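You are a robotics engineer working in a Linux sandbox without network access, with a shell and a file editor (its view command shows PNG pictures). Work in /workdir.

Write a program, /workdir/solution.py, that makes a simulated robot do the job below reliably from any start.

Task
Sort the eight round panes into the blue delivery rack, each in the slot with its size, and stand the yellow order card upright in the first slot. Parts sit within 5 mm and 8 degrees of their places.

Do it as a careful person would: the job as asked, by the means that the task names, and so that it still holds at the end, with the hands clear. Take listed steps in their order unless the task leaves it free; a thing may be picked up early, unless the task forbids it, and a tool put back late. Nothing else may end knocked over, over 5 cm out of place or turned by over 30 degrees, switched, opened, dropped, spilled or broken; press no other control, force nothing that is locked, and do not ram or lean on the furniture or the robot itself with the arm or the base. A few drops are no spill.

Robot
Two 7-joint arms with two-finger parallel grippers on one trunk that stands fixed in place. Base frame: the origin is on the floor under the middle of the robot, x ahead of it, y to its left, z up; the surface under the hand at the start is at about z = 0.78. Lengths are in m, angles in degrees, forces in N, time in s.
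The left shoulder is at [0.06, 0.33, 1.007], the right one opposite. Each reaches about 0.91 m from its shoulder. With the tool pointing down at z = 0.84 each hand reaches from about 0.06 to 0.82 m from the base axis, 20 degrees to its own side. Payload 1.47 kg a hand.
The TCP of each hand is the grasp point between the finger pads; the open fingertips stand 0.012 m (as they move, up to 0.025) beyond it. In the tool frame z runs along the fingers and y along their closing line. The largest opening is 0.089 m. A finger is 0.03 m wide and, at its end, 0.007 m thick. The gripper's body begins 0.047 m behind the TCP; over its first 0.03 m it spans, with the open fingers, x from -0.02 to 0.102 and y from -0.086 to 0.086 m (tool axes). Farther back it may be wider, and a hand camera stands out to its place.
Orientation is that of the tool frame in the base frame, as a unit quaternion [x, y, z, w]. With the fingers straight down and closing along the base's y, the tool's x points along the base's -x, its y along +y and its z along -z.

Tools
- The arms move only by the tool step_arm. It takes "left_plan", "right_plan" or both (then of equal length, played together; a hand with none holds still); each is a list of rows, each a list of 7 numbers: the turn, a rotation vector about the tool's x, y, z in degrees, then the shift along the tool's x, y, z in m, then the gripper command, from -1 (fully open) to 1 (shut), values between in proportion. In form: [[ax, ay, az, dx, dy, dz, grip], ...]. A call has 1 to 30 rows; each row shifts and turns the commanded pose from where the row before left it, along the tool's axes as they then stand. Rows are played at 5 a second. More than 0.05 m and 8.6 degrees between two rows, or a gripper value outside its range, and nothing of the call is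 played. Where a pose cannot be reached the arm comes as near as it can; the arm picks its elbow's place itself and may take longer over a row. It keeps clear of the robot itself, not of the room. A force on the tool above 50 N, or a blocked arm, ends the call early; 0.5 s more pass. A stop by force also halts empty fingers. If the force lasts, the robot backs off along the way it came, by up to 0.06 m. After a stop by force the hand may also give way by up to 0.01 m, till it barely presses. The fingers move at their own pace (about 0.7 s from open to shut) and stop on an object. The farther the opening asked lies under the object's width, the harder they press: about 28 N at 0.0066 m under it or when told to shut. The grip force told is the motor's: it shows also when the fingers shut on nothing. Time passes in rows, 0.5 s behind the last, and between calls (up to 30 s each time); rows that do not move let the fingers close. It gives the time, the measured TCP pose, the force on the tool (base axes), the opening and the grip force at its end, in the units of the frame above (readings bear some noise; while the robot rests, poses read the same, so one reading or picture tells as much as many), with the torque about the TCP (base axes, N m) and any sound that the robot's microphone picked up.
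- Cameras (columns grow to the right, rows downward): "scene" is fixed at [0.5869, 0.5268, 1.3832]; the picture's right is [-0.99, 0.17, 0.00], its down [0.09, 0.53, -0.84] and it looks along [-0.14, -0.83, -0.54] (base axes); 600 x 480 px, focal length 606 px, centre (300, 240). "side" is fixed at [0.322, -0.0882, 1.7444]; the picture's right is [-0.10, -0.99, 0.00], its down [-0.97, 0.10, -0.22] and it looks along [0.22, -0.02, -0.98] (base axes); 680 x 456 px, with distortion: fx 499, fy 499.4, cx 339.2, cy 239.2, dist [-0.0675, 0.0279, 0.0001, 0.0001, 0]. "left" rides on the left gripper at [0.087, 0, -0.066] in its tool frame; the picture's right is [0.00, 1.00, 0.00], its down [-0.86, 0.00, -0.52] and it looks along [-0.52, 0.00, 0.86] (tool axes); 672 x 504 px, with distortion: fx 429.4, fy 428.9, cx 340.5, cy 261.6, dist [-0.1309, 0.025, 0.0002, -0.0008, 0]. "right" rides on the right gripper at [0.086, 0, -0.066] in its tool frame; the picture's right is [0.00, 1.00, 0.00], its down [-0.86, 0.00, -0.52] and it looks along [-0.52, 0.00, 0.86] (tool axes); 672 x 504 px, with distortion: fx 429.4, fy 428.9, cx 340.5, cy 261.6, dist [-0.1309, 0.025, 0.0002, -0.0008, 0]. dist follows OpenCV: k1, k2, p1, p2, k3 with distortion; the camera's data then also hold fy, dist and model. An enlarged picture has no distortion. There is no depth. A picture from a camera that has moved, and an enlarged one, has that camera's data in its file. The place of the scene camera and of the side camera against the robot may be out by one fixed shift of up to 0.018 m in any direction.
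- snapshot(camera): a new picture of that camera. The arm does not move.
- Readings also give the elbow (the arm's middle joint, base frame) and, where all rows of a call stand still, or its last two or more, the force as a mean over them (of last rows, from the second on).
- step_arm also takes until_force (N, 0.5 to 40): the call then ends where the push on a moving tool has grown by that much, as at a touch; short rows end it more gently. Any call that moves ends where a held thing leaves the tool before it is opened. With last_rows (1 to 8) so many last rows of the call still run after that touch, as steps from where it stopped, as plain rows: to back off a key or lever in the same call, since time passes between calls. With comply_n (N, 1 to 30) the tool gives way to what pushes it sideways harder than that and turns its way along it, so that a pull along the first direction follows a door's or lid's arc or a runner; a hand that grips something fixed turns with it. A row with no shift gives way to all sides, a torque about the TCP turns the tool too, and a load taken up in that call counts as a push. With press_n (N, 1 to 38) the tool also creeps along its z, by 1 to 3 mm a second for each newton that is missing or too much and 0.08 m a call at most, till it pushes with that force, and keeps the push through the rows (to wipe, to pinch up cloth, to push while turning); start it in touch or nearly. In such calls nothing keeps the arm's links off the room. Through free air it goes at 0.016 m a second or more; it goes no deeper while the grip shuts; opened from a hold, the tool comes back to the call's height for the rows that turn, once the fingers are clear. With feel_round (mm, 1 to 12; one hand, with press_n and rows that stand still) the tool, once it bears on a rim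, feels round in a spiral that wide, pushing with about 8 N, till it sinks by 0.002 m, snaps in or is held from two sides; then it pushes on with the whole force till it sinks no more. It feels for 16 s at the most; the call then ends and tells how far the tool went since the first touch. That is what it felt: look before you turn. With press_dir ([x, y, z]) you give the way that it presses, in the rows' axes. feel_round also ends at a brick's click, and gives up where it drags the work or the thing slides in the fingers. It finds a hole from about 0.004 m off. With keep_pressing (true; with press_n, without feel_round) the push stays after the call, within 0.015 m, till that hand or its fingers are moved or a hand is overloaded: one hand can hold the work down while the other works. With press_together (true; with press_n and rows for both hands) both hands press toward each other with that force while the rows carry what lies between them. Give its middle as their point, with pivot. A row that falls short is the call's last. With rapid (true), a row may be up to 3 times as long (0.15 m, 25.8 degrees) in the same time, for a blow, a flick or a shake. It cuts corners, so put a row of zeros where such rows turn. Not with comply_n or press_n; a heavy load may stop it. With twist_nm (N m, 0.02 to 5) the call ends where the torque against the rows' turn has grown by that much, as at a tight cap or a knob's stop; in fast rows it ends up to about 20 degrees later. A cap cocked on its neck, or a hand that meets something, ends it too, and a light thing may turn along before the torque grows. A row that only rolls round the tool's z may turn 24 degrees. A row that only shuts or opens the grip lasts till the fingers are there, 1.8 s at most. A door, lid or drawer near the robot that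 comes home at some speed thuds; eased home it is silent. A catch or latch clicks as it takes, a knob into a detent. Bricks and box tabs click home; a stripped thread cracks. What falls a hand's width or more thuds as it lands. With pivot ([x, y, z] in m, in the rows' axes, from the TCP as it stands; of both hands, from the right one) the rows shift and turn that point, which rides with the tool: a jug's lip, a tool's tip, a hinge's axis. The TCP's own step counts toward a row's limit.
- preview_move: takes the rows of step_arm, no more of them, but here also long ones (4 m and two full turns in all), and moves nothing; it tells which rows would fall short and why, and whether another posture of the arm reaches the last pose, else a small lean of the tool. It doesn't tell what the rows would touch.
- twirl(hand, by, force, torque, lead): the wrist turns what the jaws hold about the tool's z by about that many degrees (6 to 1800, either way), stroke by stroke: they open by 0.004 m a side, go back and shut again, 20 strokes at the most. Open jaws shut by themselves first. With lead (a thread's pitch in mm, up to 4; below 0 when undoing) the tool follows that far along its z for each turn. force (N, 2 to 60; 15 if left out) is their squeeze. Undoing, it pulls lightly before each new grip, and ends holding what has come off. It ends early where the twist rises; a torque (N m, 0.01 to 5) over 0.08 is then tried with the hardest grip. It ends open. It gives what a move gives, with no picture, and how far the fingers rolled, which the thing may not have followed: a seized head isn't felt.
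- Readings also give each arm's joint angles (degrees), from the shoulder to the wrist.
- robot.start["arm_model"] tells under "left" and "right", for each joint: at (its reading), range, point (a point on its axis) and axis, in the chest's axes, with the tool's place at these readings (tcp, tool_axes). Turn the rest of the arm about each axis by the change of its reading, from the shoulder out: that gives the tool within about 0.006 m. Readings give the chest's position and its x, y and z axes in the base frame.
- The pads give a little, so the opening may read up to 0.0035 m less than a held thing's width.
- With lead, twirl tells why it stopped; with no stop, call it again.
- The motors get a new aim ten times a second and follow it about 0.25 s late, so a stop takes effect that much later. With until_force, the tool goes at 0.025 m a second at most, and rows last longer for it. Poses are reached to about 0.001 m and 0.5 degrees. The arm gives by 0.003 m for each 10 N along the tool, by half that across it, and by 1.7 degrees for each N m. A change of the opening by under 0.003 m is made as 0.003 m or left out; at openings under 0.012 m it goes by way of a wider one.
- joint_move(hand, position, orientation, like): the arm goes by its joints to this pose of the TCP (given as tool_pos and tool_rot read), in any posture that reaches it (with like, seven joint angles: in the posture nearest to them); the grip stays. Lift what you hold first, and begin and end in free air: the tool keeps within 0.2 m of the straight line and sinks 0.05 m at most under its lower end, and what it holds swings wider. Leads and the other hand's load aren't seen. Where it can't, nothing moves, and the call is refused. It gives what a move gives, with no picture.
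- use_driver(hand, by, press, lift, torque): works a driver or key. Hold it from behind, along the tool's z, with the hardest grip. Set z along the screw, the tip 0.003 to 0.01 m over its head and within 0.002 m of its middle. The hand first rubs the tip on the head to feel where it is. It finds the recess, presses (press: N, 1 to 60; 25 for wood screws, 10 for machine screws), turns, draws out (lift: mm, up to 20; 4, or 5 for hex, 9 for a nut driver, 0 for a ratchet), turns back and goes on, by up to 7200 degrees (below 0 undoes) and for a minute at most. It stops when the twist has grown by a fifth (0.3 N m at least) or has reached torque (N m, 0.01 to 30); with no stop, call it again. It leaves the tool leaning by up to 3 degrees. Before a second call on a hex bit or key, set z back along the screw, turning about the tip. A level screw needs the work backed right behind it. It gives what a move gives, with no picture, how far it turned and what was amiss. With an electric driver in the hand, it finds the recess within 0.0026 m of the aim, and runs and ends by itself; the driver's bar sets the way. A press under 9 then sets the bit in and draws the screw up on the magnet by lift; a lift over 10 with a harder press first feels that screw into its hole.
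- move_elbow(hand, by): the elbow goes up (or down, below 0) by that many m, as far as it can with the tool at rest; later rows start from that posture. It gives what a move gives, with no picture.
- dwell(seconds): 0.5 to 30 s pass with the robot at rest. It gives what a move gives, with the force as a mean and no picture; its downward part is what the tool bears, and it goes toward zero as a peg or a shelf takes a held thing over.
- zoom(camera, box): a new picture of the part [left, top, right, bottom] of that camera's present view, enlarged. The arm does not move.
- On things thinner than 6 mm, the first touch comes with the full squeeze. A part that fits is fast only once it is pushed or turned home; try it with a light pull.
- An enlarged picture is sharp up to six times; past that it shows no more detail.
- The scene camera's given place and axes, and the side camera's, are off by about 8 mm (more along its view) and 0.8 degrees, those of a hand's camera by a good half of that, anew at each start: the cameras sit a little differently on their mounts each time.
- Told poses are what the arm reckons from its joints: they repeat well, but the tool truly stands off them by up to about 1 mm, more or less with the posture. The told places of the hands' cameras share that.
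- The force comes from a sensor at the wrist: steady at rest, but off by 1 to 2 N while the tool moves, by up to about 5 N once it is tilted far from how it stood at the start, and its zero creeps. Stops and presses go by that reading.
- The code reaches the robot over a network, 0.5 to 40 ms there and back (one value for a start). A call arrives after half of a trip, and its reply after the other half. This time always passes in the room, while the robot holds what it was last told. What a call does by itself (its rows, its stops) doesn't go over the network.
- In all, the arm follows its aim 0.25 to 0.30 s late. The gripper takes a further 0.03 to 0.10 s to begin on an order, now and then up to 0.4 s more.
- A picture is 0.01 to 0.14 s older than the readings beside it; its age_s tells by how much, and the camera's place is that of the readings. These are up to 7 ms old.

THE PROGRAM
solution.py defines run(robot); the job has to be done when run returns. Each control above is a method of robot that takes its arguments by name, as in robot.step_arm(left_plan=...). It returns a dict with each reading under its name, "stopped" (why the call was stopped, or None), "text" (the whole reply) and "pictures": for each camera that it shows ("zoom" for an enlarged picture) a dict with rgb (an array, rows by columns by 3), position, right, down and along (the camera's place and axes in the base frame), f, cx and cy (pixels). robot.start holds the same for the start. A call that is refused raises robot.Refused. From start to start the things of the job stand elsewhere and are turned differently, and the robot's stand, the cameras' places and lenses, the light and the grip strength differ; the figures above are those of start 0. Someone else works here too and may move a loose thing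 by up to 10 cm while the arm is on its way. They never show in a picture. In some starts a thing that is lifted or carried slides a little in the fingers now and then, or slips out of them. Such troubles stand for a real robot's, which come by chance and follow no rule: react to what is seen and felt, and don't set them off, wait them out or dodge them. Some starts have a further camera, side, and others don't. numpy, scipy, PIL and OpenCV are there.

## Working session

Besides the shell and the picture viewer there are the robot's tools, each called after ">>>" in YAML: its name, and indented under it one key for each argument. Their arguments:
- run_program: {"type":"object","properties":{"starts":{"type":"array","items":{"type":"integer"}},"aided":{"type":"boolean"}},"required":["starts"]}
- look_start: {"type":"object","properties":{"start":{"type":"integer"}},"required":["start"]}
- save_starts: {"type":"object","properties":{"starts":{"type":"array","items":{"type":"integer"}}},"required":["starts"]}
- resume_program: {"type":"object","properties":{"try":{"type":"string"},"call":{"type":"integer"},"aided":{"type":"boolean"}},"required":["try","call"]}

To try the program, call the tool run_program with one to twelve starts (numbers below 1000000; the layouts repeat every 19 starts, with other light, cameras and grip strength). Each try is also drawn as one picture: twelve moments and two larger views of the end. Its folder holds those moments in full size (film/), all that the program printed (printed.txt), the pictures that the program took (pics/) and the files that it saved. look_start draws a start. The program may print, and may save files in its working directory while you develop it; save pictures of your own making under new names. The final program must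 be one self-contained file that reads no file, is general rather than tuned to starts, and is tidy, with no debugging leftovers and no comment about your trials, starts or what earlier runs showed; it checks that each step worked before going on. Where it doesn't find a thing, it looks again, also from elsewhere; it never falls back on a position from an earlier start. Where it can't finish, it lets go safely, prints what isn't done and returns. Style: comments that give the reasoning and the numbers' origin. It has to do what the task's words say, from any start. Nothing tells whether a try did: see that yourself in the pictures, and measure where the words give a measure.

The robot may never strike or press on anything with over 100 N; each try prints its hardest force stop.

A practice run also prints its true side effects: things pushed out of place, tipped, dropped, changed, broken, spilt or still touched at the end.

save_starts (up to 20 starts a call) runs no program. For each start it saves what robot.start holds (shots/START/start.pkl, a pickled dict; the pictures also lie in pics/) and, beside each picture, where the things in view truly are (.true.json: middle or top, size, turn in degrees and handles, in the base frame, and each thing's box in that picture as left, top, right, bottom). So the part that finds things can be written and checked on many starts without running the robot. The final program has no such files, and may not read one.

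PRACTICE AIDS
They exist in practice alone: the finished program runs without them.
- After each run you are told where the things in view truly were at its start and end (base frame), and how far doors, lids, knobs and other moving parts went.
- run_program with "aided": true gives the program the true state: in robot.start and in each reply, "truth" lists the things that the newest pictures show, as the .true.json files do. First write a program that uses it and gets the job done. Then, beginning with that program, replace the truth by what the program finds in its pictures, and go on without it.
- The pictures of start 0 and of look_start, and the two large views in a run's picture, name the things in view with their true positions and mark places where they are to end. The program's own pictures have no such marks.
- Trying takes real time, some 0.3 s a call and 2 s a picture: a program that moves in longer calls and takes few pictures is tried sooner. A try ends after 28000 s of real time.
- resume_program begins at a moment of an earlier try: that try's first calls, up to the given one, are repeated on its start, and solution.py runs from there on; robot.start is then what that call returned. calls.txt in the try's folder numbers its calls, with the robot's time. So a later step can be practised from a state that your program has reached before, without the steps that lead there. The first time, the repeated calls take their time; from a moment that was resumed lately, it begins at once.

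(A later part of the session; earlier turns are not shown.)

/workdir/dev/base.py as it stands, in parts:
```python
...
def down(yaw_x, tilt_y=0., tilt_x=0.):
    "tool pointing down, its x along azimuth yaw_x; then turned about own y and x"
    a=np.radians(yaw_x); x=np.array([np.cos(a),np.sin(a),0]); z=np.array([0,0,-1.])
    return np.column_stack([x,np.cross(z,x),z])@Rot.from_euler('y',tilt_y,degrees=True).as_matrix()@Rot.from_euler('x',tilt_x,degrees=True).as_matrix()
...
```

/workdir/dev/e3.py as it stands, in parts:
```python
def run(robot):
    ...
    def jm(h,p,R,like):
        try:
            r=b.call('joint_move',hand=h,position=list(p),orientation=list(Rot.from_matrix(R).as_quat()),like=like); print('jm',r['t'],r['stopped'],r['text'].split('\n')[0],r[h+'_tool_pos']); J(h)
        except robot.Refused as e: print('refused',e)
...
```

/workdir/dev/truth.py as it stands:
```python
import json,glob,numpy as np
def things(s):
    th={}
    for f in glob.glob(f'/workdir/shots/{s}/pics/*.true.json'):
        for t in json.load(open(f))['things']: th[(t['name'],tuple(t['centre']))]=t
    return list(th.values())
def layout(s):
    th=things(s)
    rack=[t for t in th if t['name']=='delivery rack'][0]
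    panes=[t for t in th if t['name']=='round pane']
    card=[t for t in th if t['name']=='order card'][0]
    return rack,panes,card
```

View /workdir/v/a.png

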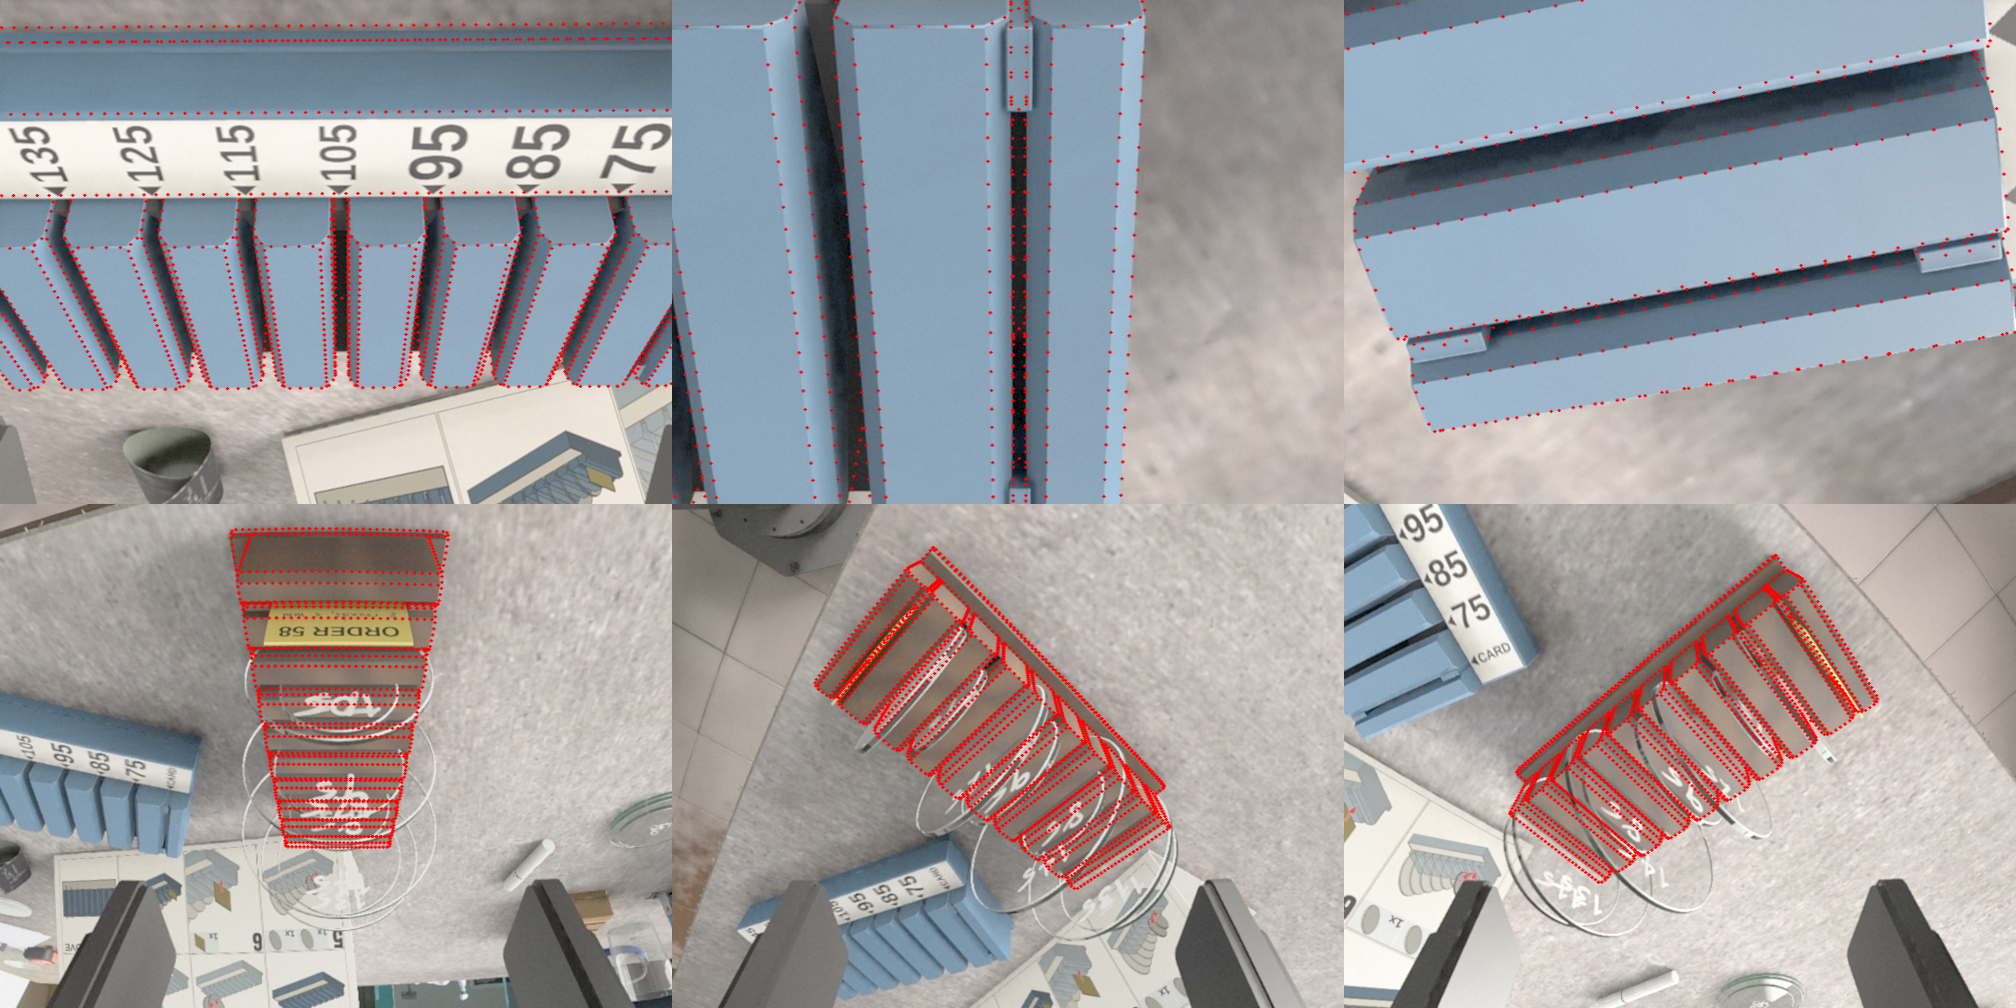

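```bash
cd /workdir; mkdir -p src; cat > src/a_model.py <<'E'
"""Sort the eight round panes and the order card from the brown stand into the blue rack."""
import itertools

import cv2
import numpy as np
from scipy.optimize import least_squares, linear_sum_assignment
from scipy.spatial import ConvexHull
from scipy.spatial.transform import Rotation

# ---------------------------------------------------------------------------------------------
# Shapes (m), measured in close pictures from the hand cameras.
#
# Stand and rack are the same comb of ten ribs; the rack has a label strip beside it as well.
# A comb's frame: origin on the table under the middle slot, x along the slots (toward the
# labels), y along the row from the card's slot (number 0) to the 145 slot (number 8), z up.
# ---------------------------------------------------------------------------------------------
TABLE = 0.78                     # from the task; the fit of each comb refines it
PITCH = 0.031
SLOT_Y = (np.arange(9) - 4) * PITCH
SLOT_HALF = np.array([0.0013] + [0.0029] * 8)
RIB_X, RIB_TOP, COMB_Y = 0.052, 0.059, 0.143
CHAMFER_Y, CHAMFER_Z = 0.0035, 0.005
PLATE_X, PLATE_TOP = 0.064, 0.012
LABEL_X, LABEL_TOP = 0.0915, 0.037
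STOP_X, STOP_TOP = 0.037, 0.053  # the end stops of the card's slot
VEE_TIP = 0.014                  # a pane rests in a V with 30 degree flanks, which centres it
UP = np.array([0.0, 0.0, 1.0])


def turn_z(angle):
    c, s = np.cos(angle), np.sin(angle)
    return np.array([[c, -s, 0], [s, c, 0], [0, 0, 1.0]])


def wrap(angle):
    return (angle + np.pi) % (2 * np.pi) - np.pi


def unit(v):
    return v / np.linalg.norm(v, axis=-1, keepdims=True)


def corners(xs, ys, zs):
    return np.array(list(itertools.product(xs, ys, zs)), float)


def solid(points):
    """The convex hull of the points, as rows (normal, offset) that are negative inside."""
    return np.unique(ConvexHull(points).equations.round(7), axis=0)


def placed(body, origin, axes):
    normals = body[:, :3] @ axes.T
    return np.column_stack([normals, body[:, 3] - normals @ origin])


def hidden(points, eye, bodies):
    """Which of the points have one of the solids between them and the eye."""
    blocked = np.zeros(len(points), bool)
    for body in bodies:
        height = points @ body[:, :3].T + body[:, 3] + 2e-5  # a point on a face is outside
        climb = (eye - points) @ body[:, :3].T
        crossing = -height / np.where(climb == 0, 1e-12, climb)
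        blocked |= np.where(climb < 0, crossing, 0).max(1) < np.where(climb >= 0, crossing, 1).min(1)
    return blocked


class Part:
    """A pane or the card. Its frame is that of a comb, with the origin in its own middle."""

    def __init__(self, slot):
        self.slot = slot  # where it belongs in the rack, by the labels CARD, 75, 85, ... 145
        self.is_card = slot == 0
        if self.is_card:
            self.name, self.thick, self.seat = "the order card", 0.002, 0.062
            self.half_width, self.half_height = 0.036, 0.028
            self.outline = corners((-0.036, 0.036), [0], (-0.028, 0.028))[[0, 1, 3, 2]]
        else:
            radius = 0.0325 + 0.005 * slot
            self.name, self.thick = f"the {2000 * radius:.0f} mm pane", 0.005
            self.half_width = self.half_height = radius
            self.seat = VEE_TIP + radius / np.cos(np.radians(30))
            a = np.linspace(0, 2 * np.pi, 24, endpoint=False)
            self.outline = radius * np.column_stack([np.cos(a), 0 * a, np.sin(a)])
        self.body = self.slab(0)
        self.shadow = self.slab(0.003)  # with room for its play in a slot

    def slab(self, grow):
        side = np.array([0, self.thick / 2 + grow, 0])
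        outline = self.outline * (1 + grow / self.half_height)
        return solid(np.vstack([outline + side, outline - side]))


PARTS = [Part(slot) for slot in range(9)]


class Comb:
    """The stand or the rack: its shape, its pose (x, y, z, yaw) and what stands in its slots."""

    def __init__(self, name):
        self.name, self.is_rack = name, name == "rack"
        self.pose, self.holds = None, [None] * 9
        self.x_range = (-PLATE_X, LABEL_X if self.is_rack else PLATE_X)

        def block(y0, y1, z0, z1):
            return [(y0, z0), (y1, z0), (y1, z1), (y0, z1)]

        # Every piece is a profile in (y, z) drawn out along x.
        prisms = [(block(-COMB_Y, COMB_Y, 0, PLATE_TOP), *self.x_range)]
        shoulder = RIB_TOP - CHAMFER_Z
        for a, b in zip([-COMB_Y, *(SLOT_Y + SLOT_HALF)], [*(SLOT_Y - SLOT_HALF), COMB_Y]):
            prisms.append(([(a, PLATE_TOP), (b, PLATE_TOP), (b, shoulder), (b - CHAMFER_Y, RIB_TOP),
                            (a + CHAMFER_Y, RIB_TOP), (a, shoulder)], -RIB_X, RIB_X))
        if self.is_rack:
            prisms.append((block(-COMB_Y, COMB_Y, PLATE_TOP, LABEL_TOP), RIB_X + 0.001, LABEL_X))
        self.bodies, middles, spans = [], [], []
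        for profile, x0, x1 in prisms:
            near, far = (np.array([[x, y, z] for y, z in profile]) for x in (x0, x1))
            self.bodies.append(solid(np.vstack([near, far])))
            for a, b in [*zip(near, far), *zip(near, np.roll(near, 1, 0)), *zip(far, np.roll(far, 1, 0))]:
                n = int(np.ceil(np.linalg.norm(b - a) / 0.011))
                middles += [a + (b - a) * (k + 0.5) / n for k in range(n)]
                spans += [(b - a) / n] * n
        self.middles, self.spans = np.array(middles), np.array(spans)  # its edges, in short pieces
        # The slots' floors are too dark to show an edge, so they only serve to hide others.
        self.bodies.append(solid(corners((-0.05, 0.05), (-0.14, 0.14), (0.001, 0.035))))
        self.hull = solid(np.vstack([corners((-RIB_X, RIB_X), (-COMB_Y, COMB_Y), (0, RIB_TOP)),
                                     corners(self.x_range, (-COMB_Y, COMB_Y), (0, PLATE_TOP)),
                                     corners(self.x_range[1:], (-COMB_Y, COMB_Y),
                                             [LABEL_TOP if self.is_rack else 0])]))

    def to_base(self, points, pose=None):
        pose = self.pose if pose is None else pose
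        return np.asarray(points) @ turn_z(pose[3]).T + pose[:3]

    def seat(self, slot, part, pose=None):
        """Where the part's middle is when it stands in that slot."""
        return self.to_base([0, SLOT_Y[slot], part.seat], pose)

    def contents(self, pose=None, shape="shadow", but=None):
        pose = self.pose if pose is None else pose
        return [placed(getattr(part, shape), self.seat(slot, part, pose), turn_z(pose[3]))
                for slot, part in enumerate(self.holds) if part and part is not but]

    def outer(self, pose=None):
        pose = self.pose if pose is None else pose
        return placed(self.hull, pose[:3], turn_z(pose[3]))

E
cat > src/b_vision.py <<'E'

# ---------------------------------------------------------------------------------------------
# Seeing
# ---------------------------------------------------------------------------------------------
def told_pose(picture):
    """Place and axes of the camera as the robot tells them, freed of rounding."""
    u, _, vt = np.linalg.svd(np.column_stack([picture[k] for k in ("right", "down", "along")]))
    return np.array(picture["position"], float), u @ vt


def corrected(pose, error):
    """A camera's pose after the error of its mount (shift, rotation vector; in its own axes)."""
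    return pose[0] + pose[1] @ error[:3], pose[1] @ Rotation.from_rotvec(error[3:]).as_matrix()


def sample(image, uv):
    """The image's values at pixel places of any shape."""
    flat = uv.reshape(-1, 2).astype(np.float32)
    rows = np.resize(flat, (len(flat) // 1024 + 1, 1024, 2))  # remap takes only short rows
    values = cv2.remap(image, rows, None, cv2.INTER_LINEAR, borderMode=cv2.BORDER_REPLICATE)
    return values.reshape(-1, *image.shape[2:])[:len(flat)].reshape(*uv.shape[:-1], *image.shape[2:])


class View:
    """A picture with its camera, and the solids (fingers, held part) that stand in its way."""

    def __init__(self, picture, error=np.zeros(6), blinds=()):
        self.rgb, self.blinds = np.ascontiguousarray(picture["rgb"]), list(blinds)
        self.told = told_pose(picture)
        self.eye, self.axes = corrected(self.told, error)
        self.focal = np.array([picture["f"], picture.get("fy", picture["f"])])
        self.centre = np.array([picture["cx"], picture["cy"]]) - 0.5  # pixel middles at whole numbers
        self.dist = np.array(picture.get("dist", np.zeros(5)), float)
        self.size = np.array(self.rgb.shape[1::-1])
        # The root lifts the dark wood's edges to about the strength of the bright ones.
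        self.tone = cv2.GaussianBlur(np.sqrt(self.rgb.astype(np.float32) / 255), (0, 0), 0.6)
        # Colour is judged against the median of the picture, which is the grey table: that takes
        # out the camera's cast and the brightness of the room.
        logs = np.log(cv2.GaussianBlur(self.rgb.astype(np.float32), (0, 0), 1.2) + 6)
        red, green, blue = np.moveaxis(logs, -1, 0)
        self.light, self.warm, self.green = (
            a - np.float32(np.median(a[::4, ::4])) for a in (green, red - blue, green - (red + blue) / 2))

    def project(self, points):
        q = (np.asarray(points) - self.eye) @ self.axes
        # The lens model holds only near the picture; what is far outside stays outside.
        x, y = np.moveaxis(np.clip(q[..., :2] / np.maximum(q[..., 2:], 1e-3), -1.3, 1.3), -1, 0)
        k1, k2, p1, p2, k3 = self.dist
        r = x * x + y * y
        s = 1 + r * (k1 + r * (k2 + r * k3))
        return self.centre + self.focal * np.stack([x * s + 2 * p1 * x * y + p2 * (r + 2 * x * x),
                                                    y * s + p1 * (r + 2 * y * y) + 2 * p2 * x * y], -1)

    def rays(self, uv):
        """Directions through the pixels, in the camera's axes."""
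        matrix = np.array([[self.focal[0], 0, self.centre[0]], [0, self.focal[1], self.centre[1]], [0, 0, 1]])
        flat = cv2.undistortPointsIter(np.asarray(uv, float).reshape(-1, 1, 2), matrix, self.dist,
                                       None, None, (cv2.TERM_CRITERIA_COUNT, 20, 0))
        return np.column_stack([flat[:, 0], np.ones(len(flat))])

    def shows(self, points, bodies=()):
        uv = self.project(points)
        seen = ((uv > 3) & (uv < self.size - 4)).all(1)
        seen[seen] = ~hidden(points[seen], self.eye, [*self.blinds, *bodies])
        return seen

    def colour(self, name):
        """How surely each pixel has the colour of the named thing, from 0 to 1."""
        def above(image, low, high):
            return np.clip((image - low) / (high - low), 0, 1)

        if name == "rack":
            return above(-self.warm, 0.25, 0.45)
        yellow = above(self.warm, 0.4, 0.6) * above(self.green, 0.12, 0.2)
        if name == "card":
            return yellow
        return np.maximum(yellow, above(self.warm, 0.08, 0.2) * above(-self.light, 0.15, 0.4))

    def edge_profiles(self, middles, spans, reach):
        """For short pieces of edge: their pixel places and normals, and the strength of the
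        picture's gradient along each normal, in half pixels out to `reach` pixels either way."""
        uv = self.project(middles)
        along = self.project(middles + spans / 2) - self.project(middles - spans / 2)
        normal = unit(along + 1e-9)[:, ::-1] * [1, -1]
        steps = np.arange(-2 * reach - 1, 2 * reach + 2) / 2
        places = (uv[:, None, None] + normal[:, None, None] * steps[:, None, None]
                  + along[:, None, None] * np.linspace(-0.36, 0.36, 4)[:, None])
        profile = sample(self.tone, places).mean(2)
        return uv, normal, np.linalg.norm(profile[:, 2:] - profile[:, :-2], axis=-1)


def mount_error(views):
    """The error of a hand camera's mount, from features that several of its pictures share:
    with the right error, the two rays to each feature meet. None if the pictures don't tell."""
    sift, features, pairs = cv2.SIFT_create(1500, contrastThreshold=0.01), [], []
    for view in views:
        points, codes = sift.detectAndCompute(cv2.cvtColor(view.rgb, cv2.COLOR_RGB2GRAY), None)
        if len(points) > 20:
            # OpenCV's SIFT tells its places a quarter pixel too far right and down.
            features.append((view.told, view.rays(np.array([p.pt for p in points]) - 0.25), codes))
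    for (pose_a, rays_a, codes_a), (pose_b, rays_b, codes_b) in itertools.combinations(features, 2):
        good = [m for m, second in cv2.BFMatcher().knnMatch(codes_a, codes_b, k=2)
                if m.distance < 0.72 * second.distance][::2]
        if len(good) > 10 and np.linalg.norm(pose_a[0] - pose_b[0]) > 0.04:
            pairs.append((pose_a, rays_a[[m.queryIdx for m in good]], pose_b, rays_b[[m.trainIdx for m in good]]))

    def misses(error):
        out = []
        for pose_a, rays_a, pose_b, rays_b in pairs:
            (eye_a, axes_a), (eye_b, axes_b) = corrected(pose_a, error), corrected(pose_b, error)
            a, b, base = rays_a @ axes_a.T, rays_b @ axes_b.T, eye_b - eye_a
            scale = np.sqrt((np.cross(base, a) ** 2 + np.cross(base, b) ** 2).sum(1))
            out.append(views[0].focal[0] * (np.cross(a, b) @ base) / scale)
        return np.concatenate(out)

    if len(pairs) < 6:
        return None
    error = np.zeros(6)
    for pixels in (5, 1, 0.4):
        error = least_squares(misses, error, loss="cauchy", f_scale=pixels, x_scale=[1e-3] * 3 + [3e-3] * 3).x
    # The task gives about 5 mm and half a degree; five times that is a false fit.
    sound = (abs(misses(error)) < 1).sum() > 300 and abs(error[:3]).max() < 0.025 and abs(error[3:]).max() < 0.045
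    return error if sound else None


def guess_comb(comb, views):
    """Rough poses of the comb, from where its colour fills its outline on a map of the table."""
    cell = 0.004
    xs, ys = np.arange(0.1, 0.95, cell), np.arange(-0.7, 0.7, cell)  # all that the arms can reach
    ground = np.stack(np.meshgrid(xs, ys, [0.0], indexing="ij"), -1).reshape(-1, 3)
    votes, counts = np.zeros(len(ground)), np.zeros(len(ground))
    for view in views:
        # A place is under the comb only if the colour shows both at its top and lower down.
        top, low = ground + UP * (TABLE + RIB_TOP - 0.004), ground + UP * (TABLE + LABEL_TOP)
        seen, colour = view.shows(top), view.colour(comb.name)
        votes += seen * np.minimum(sample(colour, view.project(top)), sample(colour, view.project(low)))
        counts += seen
    chart = np.where(counts > 0, votes / np.maximum(counts, 1) - 0.3, 0).reshape(len(xs), len(ys))
    offsets = np.stack(np.meshgrid(*[np.arange(-48, 49) * cell] * 2, [0.0], indexing="ij"), -1)[:, :, 0]
    yaws, scores = np.radians(np.arange(0, 180, 4)), []
    for yaw in yaws:
        local = abs(offsets @ turn_z(yaw))
        beyond = np.maximum(local[..., 0] - RIB_X, local[..., 1] - COMB_Y)
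        stencil = (beyond < 0) - 1.0 * ((beyond > 0.004) & (beyond < 0.025))
        scores.append(cv2.filter2D(chart.astype(np.float32), -1, stencil.astype(np.float32),
                                   borderType=cv2.BORDER_CONSTANT))
    k, i, j = np.unravel_index(np.argmax(scores), np.shape(scores))
    return np.array([xs[i], ys[j], TABLE if comb.pose is None else comb.pose[2], yaws[k]])


def fit_comb(comb, pose, views, others=(), shift=0.004, turn=1.5, free_height=False):
    """Lay the comb's edges on those of the pictures, searching `shift` m and `turn` degrees round
    the pose. Gives the pose and the share of the visible edges that were found in place."""
    free = [0, 1, 3, 2] if free_height else [0, 1, 3]

    def measure(pose, metres):
        # Glass bends the rays, so edges behind a pane count as hidden.
        bodies = [*others, *comb.contents(pose), *(placed(b, pose[:3], turn_z(pose[3])) for b in comb.bodies)]
        middles, spans = comb.to_base(comb.middles, pose), comb.spans @ turn_z(pose[3]).T
        reach = int(np.ceil(max(metres * v.focal[0] / (v.eye[2] - pose[2] - RIB_TOP) for v in views))) + 2
        slopes, strengths = [np.zeros((0, 4))], [np.zeros((0, 4 * reach + 1))]
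        for view in views:
            seen = view.shows(middles, bodies)
            if seen.any():
                uv, normal, strength = view.edge_profiles(middles[seen], spans[seen], reach)
                slopes.append(np.column_stack([  # pixels across the edge for each unit of the pose
                    ((view.project(comb.to_base(comb.middles[seen], pose + 1e-5 * step)) - uv) * normal).sum(1) / 1e-5
                    for step in np.eye(4)]))
                strengths.append(strength)
        strength = np.vstack(strengths)
        peak = np.zeros(strength.shape, bool)
        peak[:, 1:-1] = (strength[:, 1:-1] > strength[:, :-2]) & (strength[:, 1:-1] >= strength[:, 2:])
        # Grain and wood figure give gradients of about 0.01, true edges several times that.
        return np.vstack(slopes), strength, peak * strength ** 2 / (strength ** 2 + 0.02 ** 2), 2 * reach

    pose = np.array(pose, float)
    while shift > 0.0015:  # a grid search, made finer each round
        slope, _, weight, middle = measure(pose, shift + np.radians(turn) * 0.1)
        if len(slope) < 30:
            return pose, 0.0
        grid = corners(*[np.linspace(-1, 1, 13)] * 3) * [shift, shift, np.radians(turn)]
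        blur = max(1.5, np.median(np.hypot(slope[:, 0], slope[:, 1])) * shift / 6)
        spread = cv2.GaussianBlur(weight.astype(np.float32), (6 * int(blur) + 7, 1), blur)
        index = np.clip(np.rint(2 * grid @ slope[:, [0, 1, 3]].T).astype(int) + middle, 0, 2 * middle)
        pose[[0, 1, 3]] += grid[spread[np.arange(len(slope)), index].sum(1).argmax()]
        shift, turn = shift / 3, turn / 3
    for pixels in (1.2, 0.8, 0.5):  # then least squares on the nearest peaks
        slope, strength, weight, middle = measure(pose, 0.001)
        if len(slope) < 30:
            return pose, 0.0
        rows, across = np.arange(len(slope)), (np.arange(2 * middle + 1) - middle) / 2
        k = np.clip((weight / (1 + (across / 1.5) ** 2)).argmax(1), 1, 2 * middle - 1)
        before, at, after = (strength[rows, k + d] for d in (-1, 0, 1))
        offset = across[k] + np.clip((after - before) / (4 * (2 * at - before - after) + 1e-9), -0.25, 0.25)
        step = np.zeros(len(free))
        for _ in range(6):
            root = np.sqrt(weight[rows, k]) / (1 + ((offset - slope[:, free] @ step) / pixels) ** 2)
            step = np.linalg.lstsq(slope[:, free] * root[:, None], offset * root, rcond=None)[0]
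        pose[free] += step
    return pose, float(np.mean(weight[rows, k] * (abs(offset) < 0.75)))


def mean_at(views, image_of, points, bodies=()):
    """The mean of a map of the pictures at those of the points that show; nan if none does."""
    values = np.concatenate([sample(image_of(v), v.project(points))[v.shows(points, bodies)] for v in views])
    return values.mean() if len(values) > 3 else np.nan


def colour_fit(comb, pose, views, others=()):
    """The least share of the comb's colour on any rib, less the most beyond either end. Edges
    alone would fit as well one slot further on."""
    def share(y):
        points = comb.to_base(corners(np.linspace(-0.04, 0.04, 9), (y - 0.002, y + 0.002), [RIB_TOP]), pose)
        return mean_at(views, lambda v: v.colour(comb.name), points, others)

    ribs = [share(y) for y in np.linspace(-4.35, 4.35, 10) * PITCH]
    beyond = [share(y) for y in (-5.5 * PITCH, 5.5 * PITCH)]
    return ribs, beyond


def facing(comb, pose, views):
    """How clearly the comb points this way round: the rack by the print on its label strip,
    the stand by the yellow card in its first slot."""
    if comb.is_rack:
        xs = np.linspace(0.064, 0.086, 12)
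        paper = comb.to_base(corners(xs, SLOT_Y[:-1] + PITCH / 2, [LABEL_TOP]), pose)
        digits = comb.to_base(corners(xs, np.add.outer(SLOT_Y[1:], [-0.002, 0.002]).ravel(), [LABEL_TOP]), pose)
        ribs = [placed(solid(corners((-RIB_X, RIB_X), (-COMB_Y, COMB_Y), (0, RIB_TOP))), pose[:3], turn_z(pose[3]))]
        value = mean_at(views, lambda v: v.light, paper, ribs) - mean_at(views, lambda v: v.light, digits, ribs)
    else:
        card = corners(np.linspace(-0.03, 0.03, 7), SLOT_Y[:1], np.linspace(0.065, 0.088, 5))
        value = mean_at(views, lambda v: v.colour("card"), comb.to_base(card, pose))
    return np.nan_to_num(value)


def rim_scores(comb, views):
    """For each pane slot and each size: how clearly the pictures show such a rim there."""
    scores = np.zeros((8, 8))
    leans = np.radians([-1.2, -0.6, 0, 0.6, 1.2])  # 0.8 mm of play over the slot's depth
    for slot, part in itertools.product(range(1, 9), PARTS[1:]):
        a = np.linspace(-0.5, np.pi + 0.5, 50)
        rim = part.half_width * np.column_stack([np.cos(a), 0 * a, np.sin(a)])
        spans = np.gradient(rim, axis=0) @ turn_z(comb.pose[3]).T
        high = rim[:, 2] + part.seat > RIB_TOP + 0.003
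        totals = []
        for lean in leans:
            found = []
            for view, face in itertools.product(views, (-0.0025, 0.0025)):
                local = rim + [0, SLOT_Y[slot] + face, part.seat]
                local[:, 1] += lean * (local[:, 2] - 0.04)
                points = comb.to_base(local)
                seen = high & view.shows(points)
                if seen.any():
                    strength = view.edge_profiles(points[seen], spans[seen], 1)[2].max(1)
                    found.append(strength ** 2 / (strength ** 2 + 0.08 ** 2))
            totals.append(np.concatenate(found).mean() if found else 0)
        scores[slot - 1, part.slot - 1] = max(totals)
    return scores

E
cat > dev/t1.py <<'E'
import sys,pickle,time; sys.path.insert(0,'dev')
from truth import *
exec(open('src/a_model.py').read()+open('src/b_vision.py').read())
np.set_printoptions(precision=2,suppress=True,linewidth=200)
L=pickle.load(open('runs/003_start0/log.pkl','rb'))
P=[list(r['pictures'].values())[0] for t,r in L]
for name,ids in (('rack',[0,2,4,6,16,18,20,22]),('stand',[30,32,34,36,42,44,46])):
    t=time.time(); e=mount_error([View(P[i]) for i in ids]); print(e[:3]*1000,np.degrees(e[3:]),time.time()-t)
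    V=[View(P[i],e) for i in ids]; c=Comb(name)
    if name=='stand': c.holds=[PARTS[0]]+[PARTS[8]]*8
    for vs in [V]+[[v] for v in V]:
        t=time.time(); g=guess_comb(c,vs); t1=time.time()-t
        for flip in (0,np.pi):
            p,q=fit_comb(c,g+[0,0,0,flip],vs,shift=0.015,turn=6,free_height=len(vs)>1)
            print(g[:2]*1000,np.degrees(g[3]),'->',p[:3]*1000,np.degrees(p[3]).round(2),round(q,2),facing(c,p,vs).round(2),np.array(sum(colour_fit(c,p,vs),[])),round(t1,1),round(time.time()-t,1))
        if len(vs)>1: c.pose=p
t=time.time();print(rim_scores(c,V),time.time()-t)
E
python3 dev/t1.py
```

```text
[ 0.84  2.13 -8.92] [0.1  0.   0.16] 1.4530236721038818
[ 588. -252.] 148.0 -> [ 588.39 -249.99  780.29] 150.07 0.53 0.34 [0.88 0.96 0.99 0.99 1.   1.   1.   1.   0.99 0.93 0.   0.  ] 0.2 1.2
[ 588. -252.] 148.0 -> [ 587.78 -249.68  780.29] 330.05 0.45 -0.0 [0.93 0.99 1.   1.   1.   1.   0.99 0.99 0.96 0.88 0.   0.  ] 0.2 2.2
[ 588. -252.] 148.0 -> [ 588.58 -250.07  780.29] 150.07 0.63 0.33 [0.99 1.   1.   1.   1.   1.   1.   1.   1.   1.   0.   0.  ] 0.1 0.2
[ 588. -252.] 148.0 -> [ 587.66 -249.69  780.29] 330.09 0.48 0.0 [1.   1.   1.   1.   1.   1.   1.   1.   1.   0.99 0.   0.  ] 0.1 0.3
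[ 588. -252.] 148.0 -> [ 588.73 -250.37  780.29] 150.07 0.59 0.37 [0.89 1.   1.   1.   1.   1.   1.   1.   1.   0.89 0.   0.  ] 0.1 0.2
[ 588. -252.] 148.0 -> [ 587.81 -249.97  780.29] 329.96 0.43 0.02 [0.89 1.   1.   1.   1.   1.   1.   1.   1.   0.89 0.   0.  ] 0.1 0.3
[ 588. -248.] 152.0 -> [ 588.21 -249.78  780.29] 150.14 0.67 0.33 [0.99 0.89 1.   1.   1.   1.   1.   1.   0.9  1.   0.   0.  ] 0.1 0.2
[ 588. -248.] 152.0 -> [ 588.03 -249.69  780.29] 330.11 0.56 -0.03 [1.   0.9  1.   1.   1.   1.   1.   1.   0.89 0.98 0.   0.  ] 0.1 0.3
[ 588. -252.] 148.0 -> [ 587.99 -249.56  780.29] 150.13 0.74 0.29 [0.63 0.82 0.89 0.94 0.99 1.   1.   1.   1.   1.   0.   0.  ] 0.1 0.2
[ 588. -252.] 148.0 -> [ 588.15 -249.67  780.29] 330.14 0.61 -0.03 [1.   1.   1.   1.   1.   0.99 0.94 0.89 0.82 0.63 0.   0.  ] 0.1 0.3
[ 592. -252.] 148.0 -> [ 588.91 -250.65  780.29] 150.13 0.53 0.31 [0.99 1.   1.   1.   1.   1.   1.   1.   1.   1.   0.   0.  ] 0.1 0.3
[ 592. -252.] 148.0 -> [ 587.44 -249.94  780.29] 330.03 0.48 0.0 [0.99 1.   1.   1.   1.   1.   1.   1.   1.   1.   0.   0.  ] 0.1 0.4
[ 588. -252.] 152.0 -> [ 588.65 -250.34  780.29] 150.19 0.56 0.38 [0.56 1.   1.   1.   1.   1.   1.   1.   1.   1.   0.   0.  ] 0.1 0.2
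[ 588. -252.] 152.0 -> [ 587.44 -249.73  780.29] 329.99 0.47 0.07 [1.   1.   1.   1.   1.   1.   1.   1.   1.   0.56 0.   0.  ] 0.1 0.3
[ 588. -252.] 148.0 -> [ 588.63 -249.84  780.29] 150.11 0.58 0.33 [0.98 1.   1.   1.   1.   1.   1.   1.   1.   0.56 0.   0.  ] 0.1 0.2
[ 588. -252.] 148.0 -> [ 576.89 -243.24  780.29] 330.03 0.43 -0.18 [0.67 1.   1.   1.   1.   1.   1.   1.   0.98 0.95 0.   0.  ] 0.1 0.3
[ 588. -252.] 152.0 -> [ 587.78 -250.14  780.29] 150.02 0.66 0.39 [1. 1. 1. 1. 1. 1. 1. 1. 1. 1. 0. 0.] 0.1 0.2
[ 588. -252.] 152.0 -> [ 587.61 -250.08  780.29] 330.0 0.51 -0.03 [0.99 1.   1.   1.   1.   1.   1.   1.   1.   1.   0.   0.  ] 0.1 0.3
[-0.9  -6.25  7.31] [-0.33  0.51 -0.15] 1.0742056369781494
[ 332. -560.] 0.0 -> [ 318.67 -572.84  781.13] -0.18 0.29 0.0 [0.4  0.41 0.33 0.4  0.6  0.71 0.87 0.86 0.82 0.8  0.43 0.38] 0.2 0.4
[ 332. -560.] 0.0 -> [ 319.   -544.94  781.17] 180.02 0.25 0.0 [0.37 0.85 0.82 0.86 0.82 0.71 0.58 0.38 0.35 0.43 0.47 0.41] 0.2 0.5
[560.  44.] 80.0 -> [561.76  50.05 781.17] 80.76 0.55 0.0 [0.   0.53 0.38 0.69 0.29 0.79 0.77 0.16 0.97 0.95 0.   0.  ] 0.1 0.2
[560.  44.] 80.0 -> [561.64  49.62 781.17] 260.64 0.61 0.99 [0.95 0.97 0.17 0.77 0.8  0.29 0.68 0.35 0.53 0.   0.   0.  ] 0.1 0.2
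[556.  48.] 80.0 -> [561.43  48.98 781.17] 80.5 0.53 0.0 [0.   0.77 0.13 0.41 0.14 0.01 0.96 0.91 0.94 0.99 0.   0.  ] 0.1 0.2
[556.  48.] 80.0 -> [562.35  48.87 781.17] 260.58 0.65 0.98 [0.99 0.73 0.91 0.96 0.04 0.21 0.42 0.11 0.77 0.   0.   0.  ] 0.1 0.2
[376.  80.] 80.0 -> [376.    80.   781.17] 80.0 0.0 0.0 [0.39 1.   0.98 1.   0.    nan  nan  nan  nan  nan 0.59  nan] 0.1 0.2
[376.  80.] 80.0 -> [376.    80.   781.17] 260.0 0.0 0.0 [ nan  nan  nan  nan  nan 0.   1.   0.98 1.   0.39  nan 0.59] 0.1 0.2
[552.  72.] 96.00000000000001 -> [548.35  64.64 781.17] 95.38 0.18 0.0 [0.22 0.28 0.32 0.51 0.11 0.32 0.33 0.45 0.84 0.11 0.   0.  ] 0.1 0.2
[552.  72.] 96.00000000000001 -> [542.58  65.39 781.17] 270.15 0.25 0.0 [0.   1.   0.42 0.44 0.47 0.06 0.22 0.22 0.19 0.25 0.   0.  ] 0.1 0.3
[556.  72.] 92.0 -> [563.61  50.87 781.17] 82.94 0.27 0.0 [0.   0.5  0.16 0.75 0.23 0.41 1.   1.   1.   1.   0.   0.  ] 0.1 0.2
[556.  72.] 92.0 -> [564.11  50.82 781.17] 262.85 0.32 0.78 [1.   1.   1.   1.   0.36 0.23 0.73 0.15 0.48 0.   0.   0.  ] 0.1 0.2
[552.  32.] 80.0 -> [561.76  49.62 781.17] 80.46 0.63 0.0 [0.   0.49 0.18 0.4  0.22 0.03 0.4  0.36 0.34 0.35 0.   0.  ] 0.1 0.2
[552.  32.] 80.0 -> [562.29  49.56 781.17] 260.45 0.66 0.77 [0.35 0.35 0.36 0.4  0.04 0.23 0.41 0.18 0.49 0.   0.   0.  ] 0.1 0.2
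[ 332. -620.] 0.0 -> [ 318.57 -613.92  781.17] -0.44 0.36 0.0 [0.43 0.4  0.43 0.35 0.35 0.53 0.67 0.75 1.   1.   0.37 1.  ] 0.1 0.2
[ 332. -620.] 0.0 -> [ 318.62 -613.87  781.17] 179.52 0.33 0.0 [1.   1.   0.75 0.67 0.53 0.35 0.35 0.43 0.4  0.43 1.   0.38] 0.1 0.2
[[0.01 0.02 0.03 0.04 0.03 0.02 0.02 0.05]
 [0.02 0.04 0.05 0.04 0.03 0.03 0.02 0.06]
 [0.06 0.06 0.04 0.06 0.04 0.02 0.02 0.1 ]
 [0.07 0.03 0.06 0.07 0.03 0.03 0.08 0.08]
 [0.03 0.02 0.08 0.05 0.04 0.1  0.04 0.08]
 [0.02 0.05 0.08 0.05 0.12 0.05 0.03 0.07]
 [0.02 0.06 0.07 0.13 0.07 0.02 0.01 0.07]
 [0.03 0.1  0.13 0.1  0.03 0.02 0.01 0.05]] 0.3726518154144287
```

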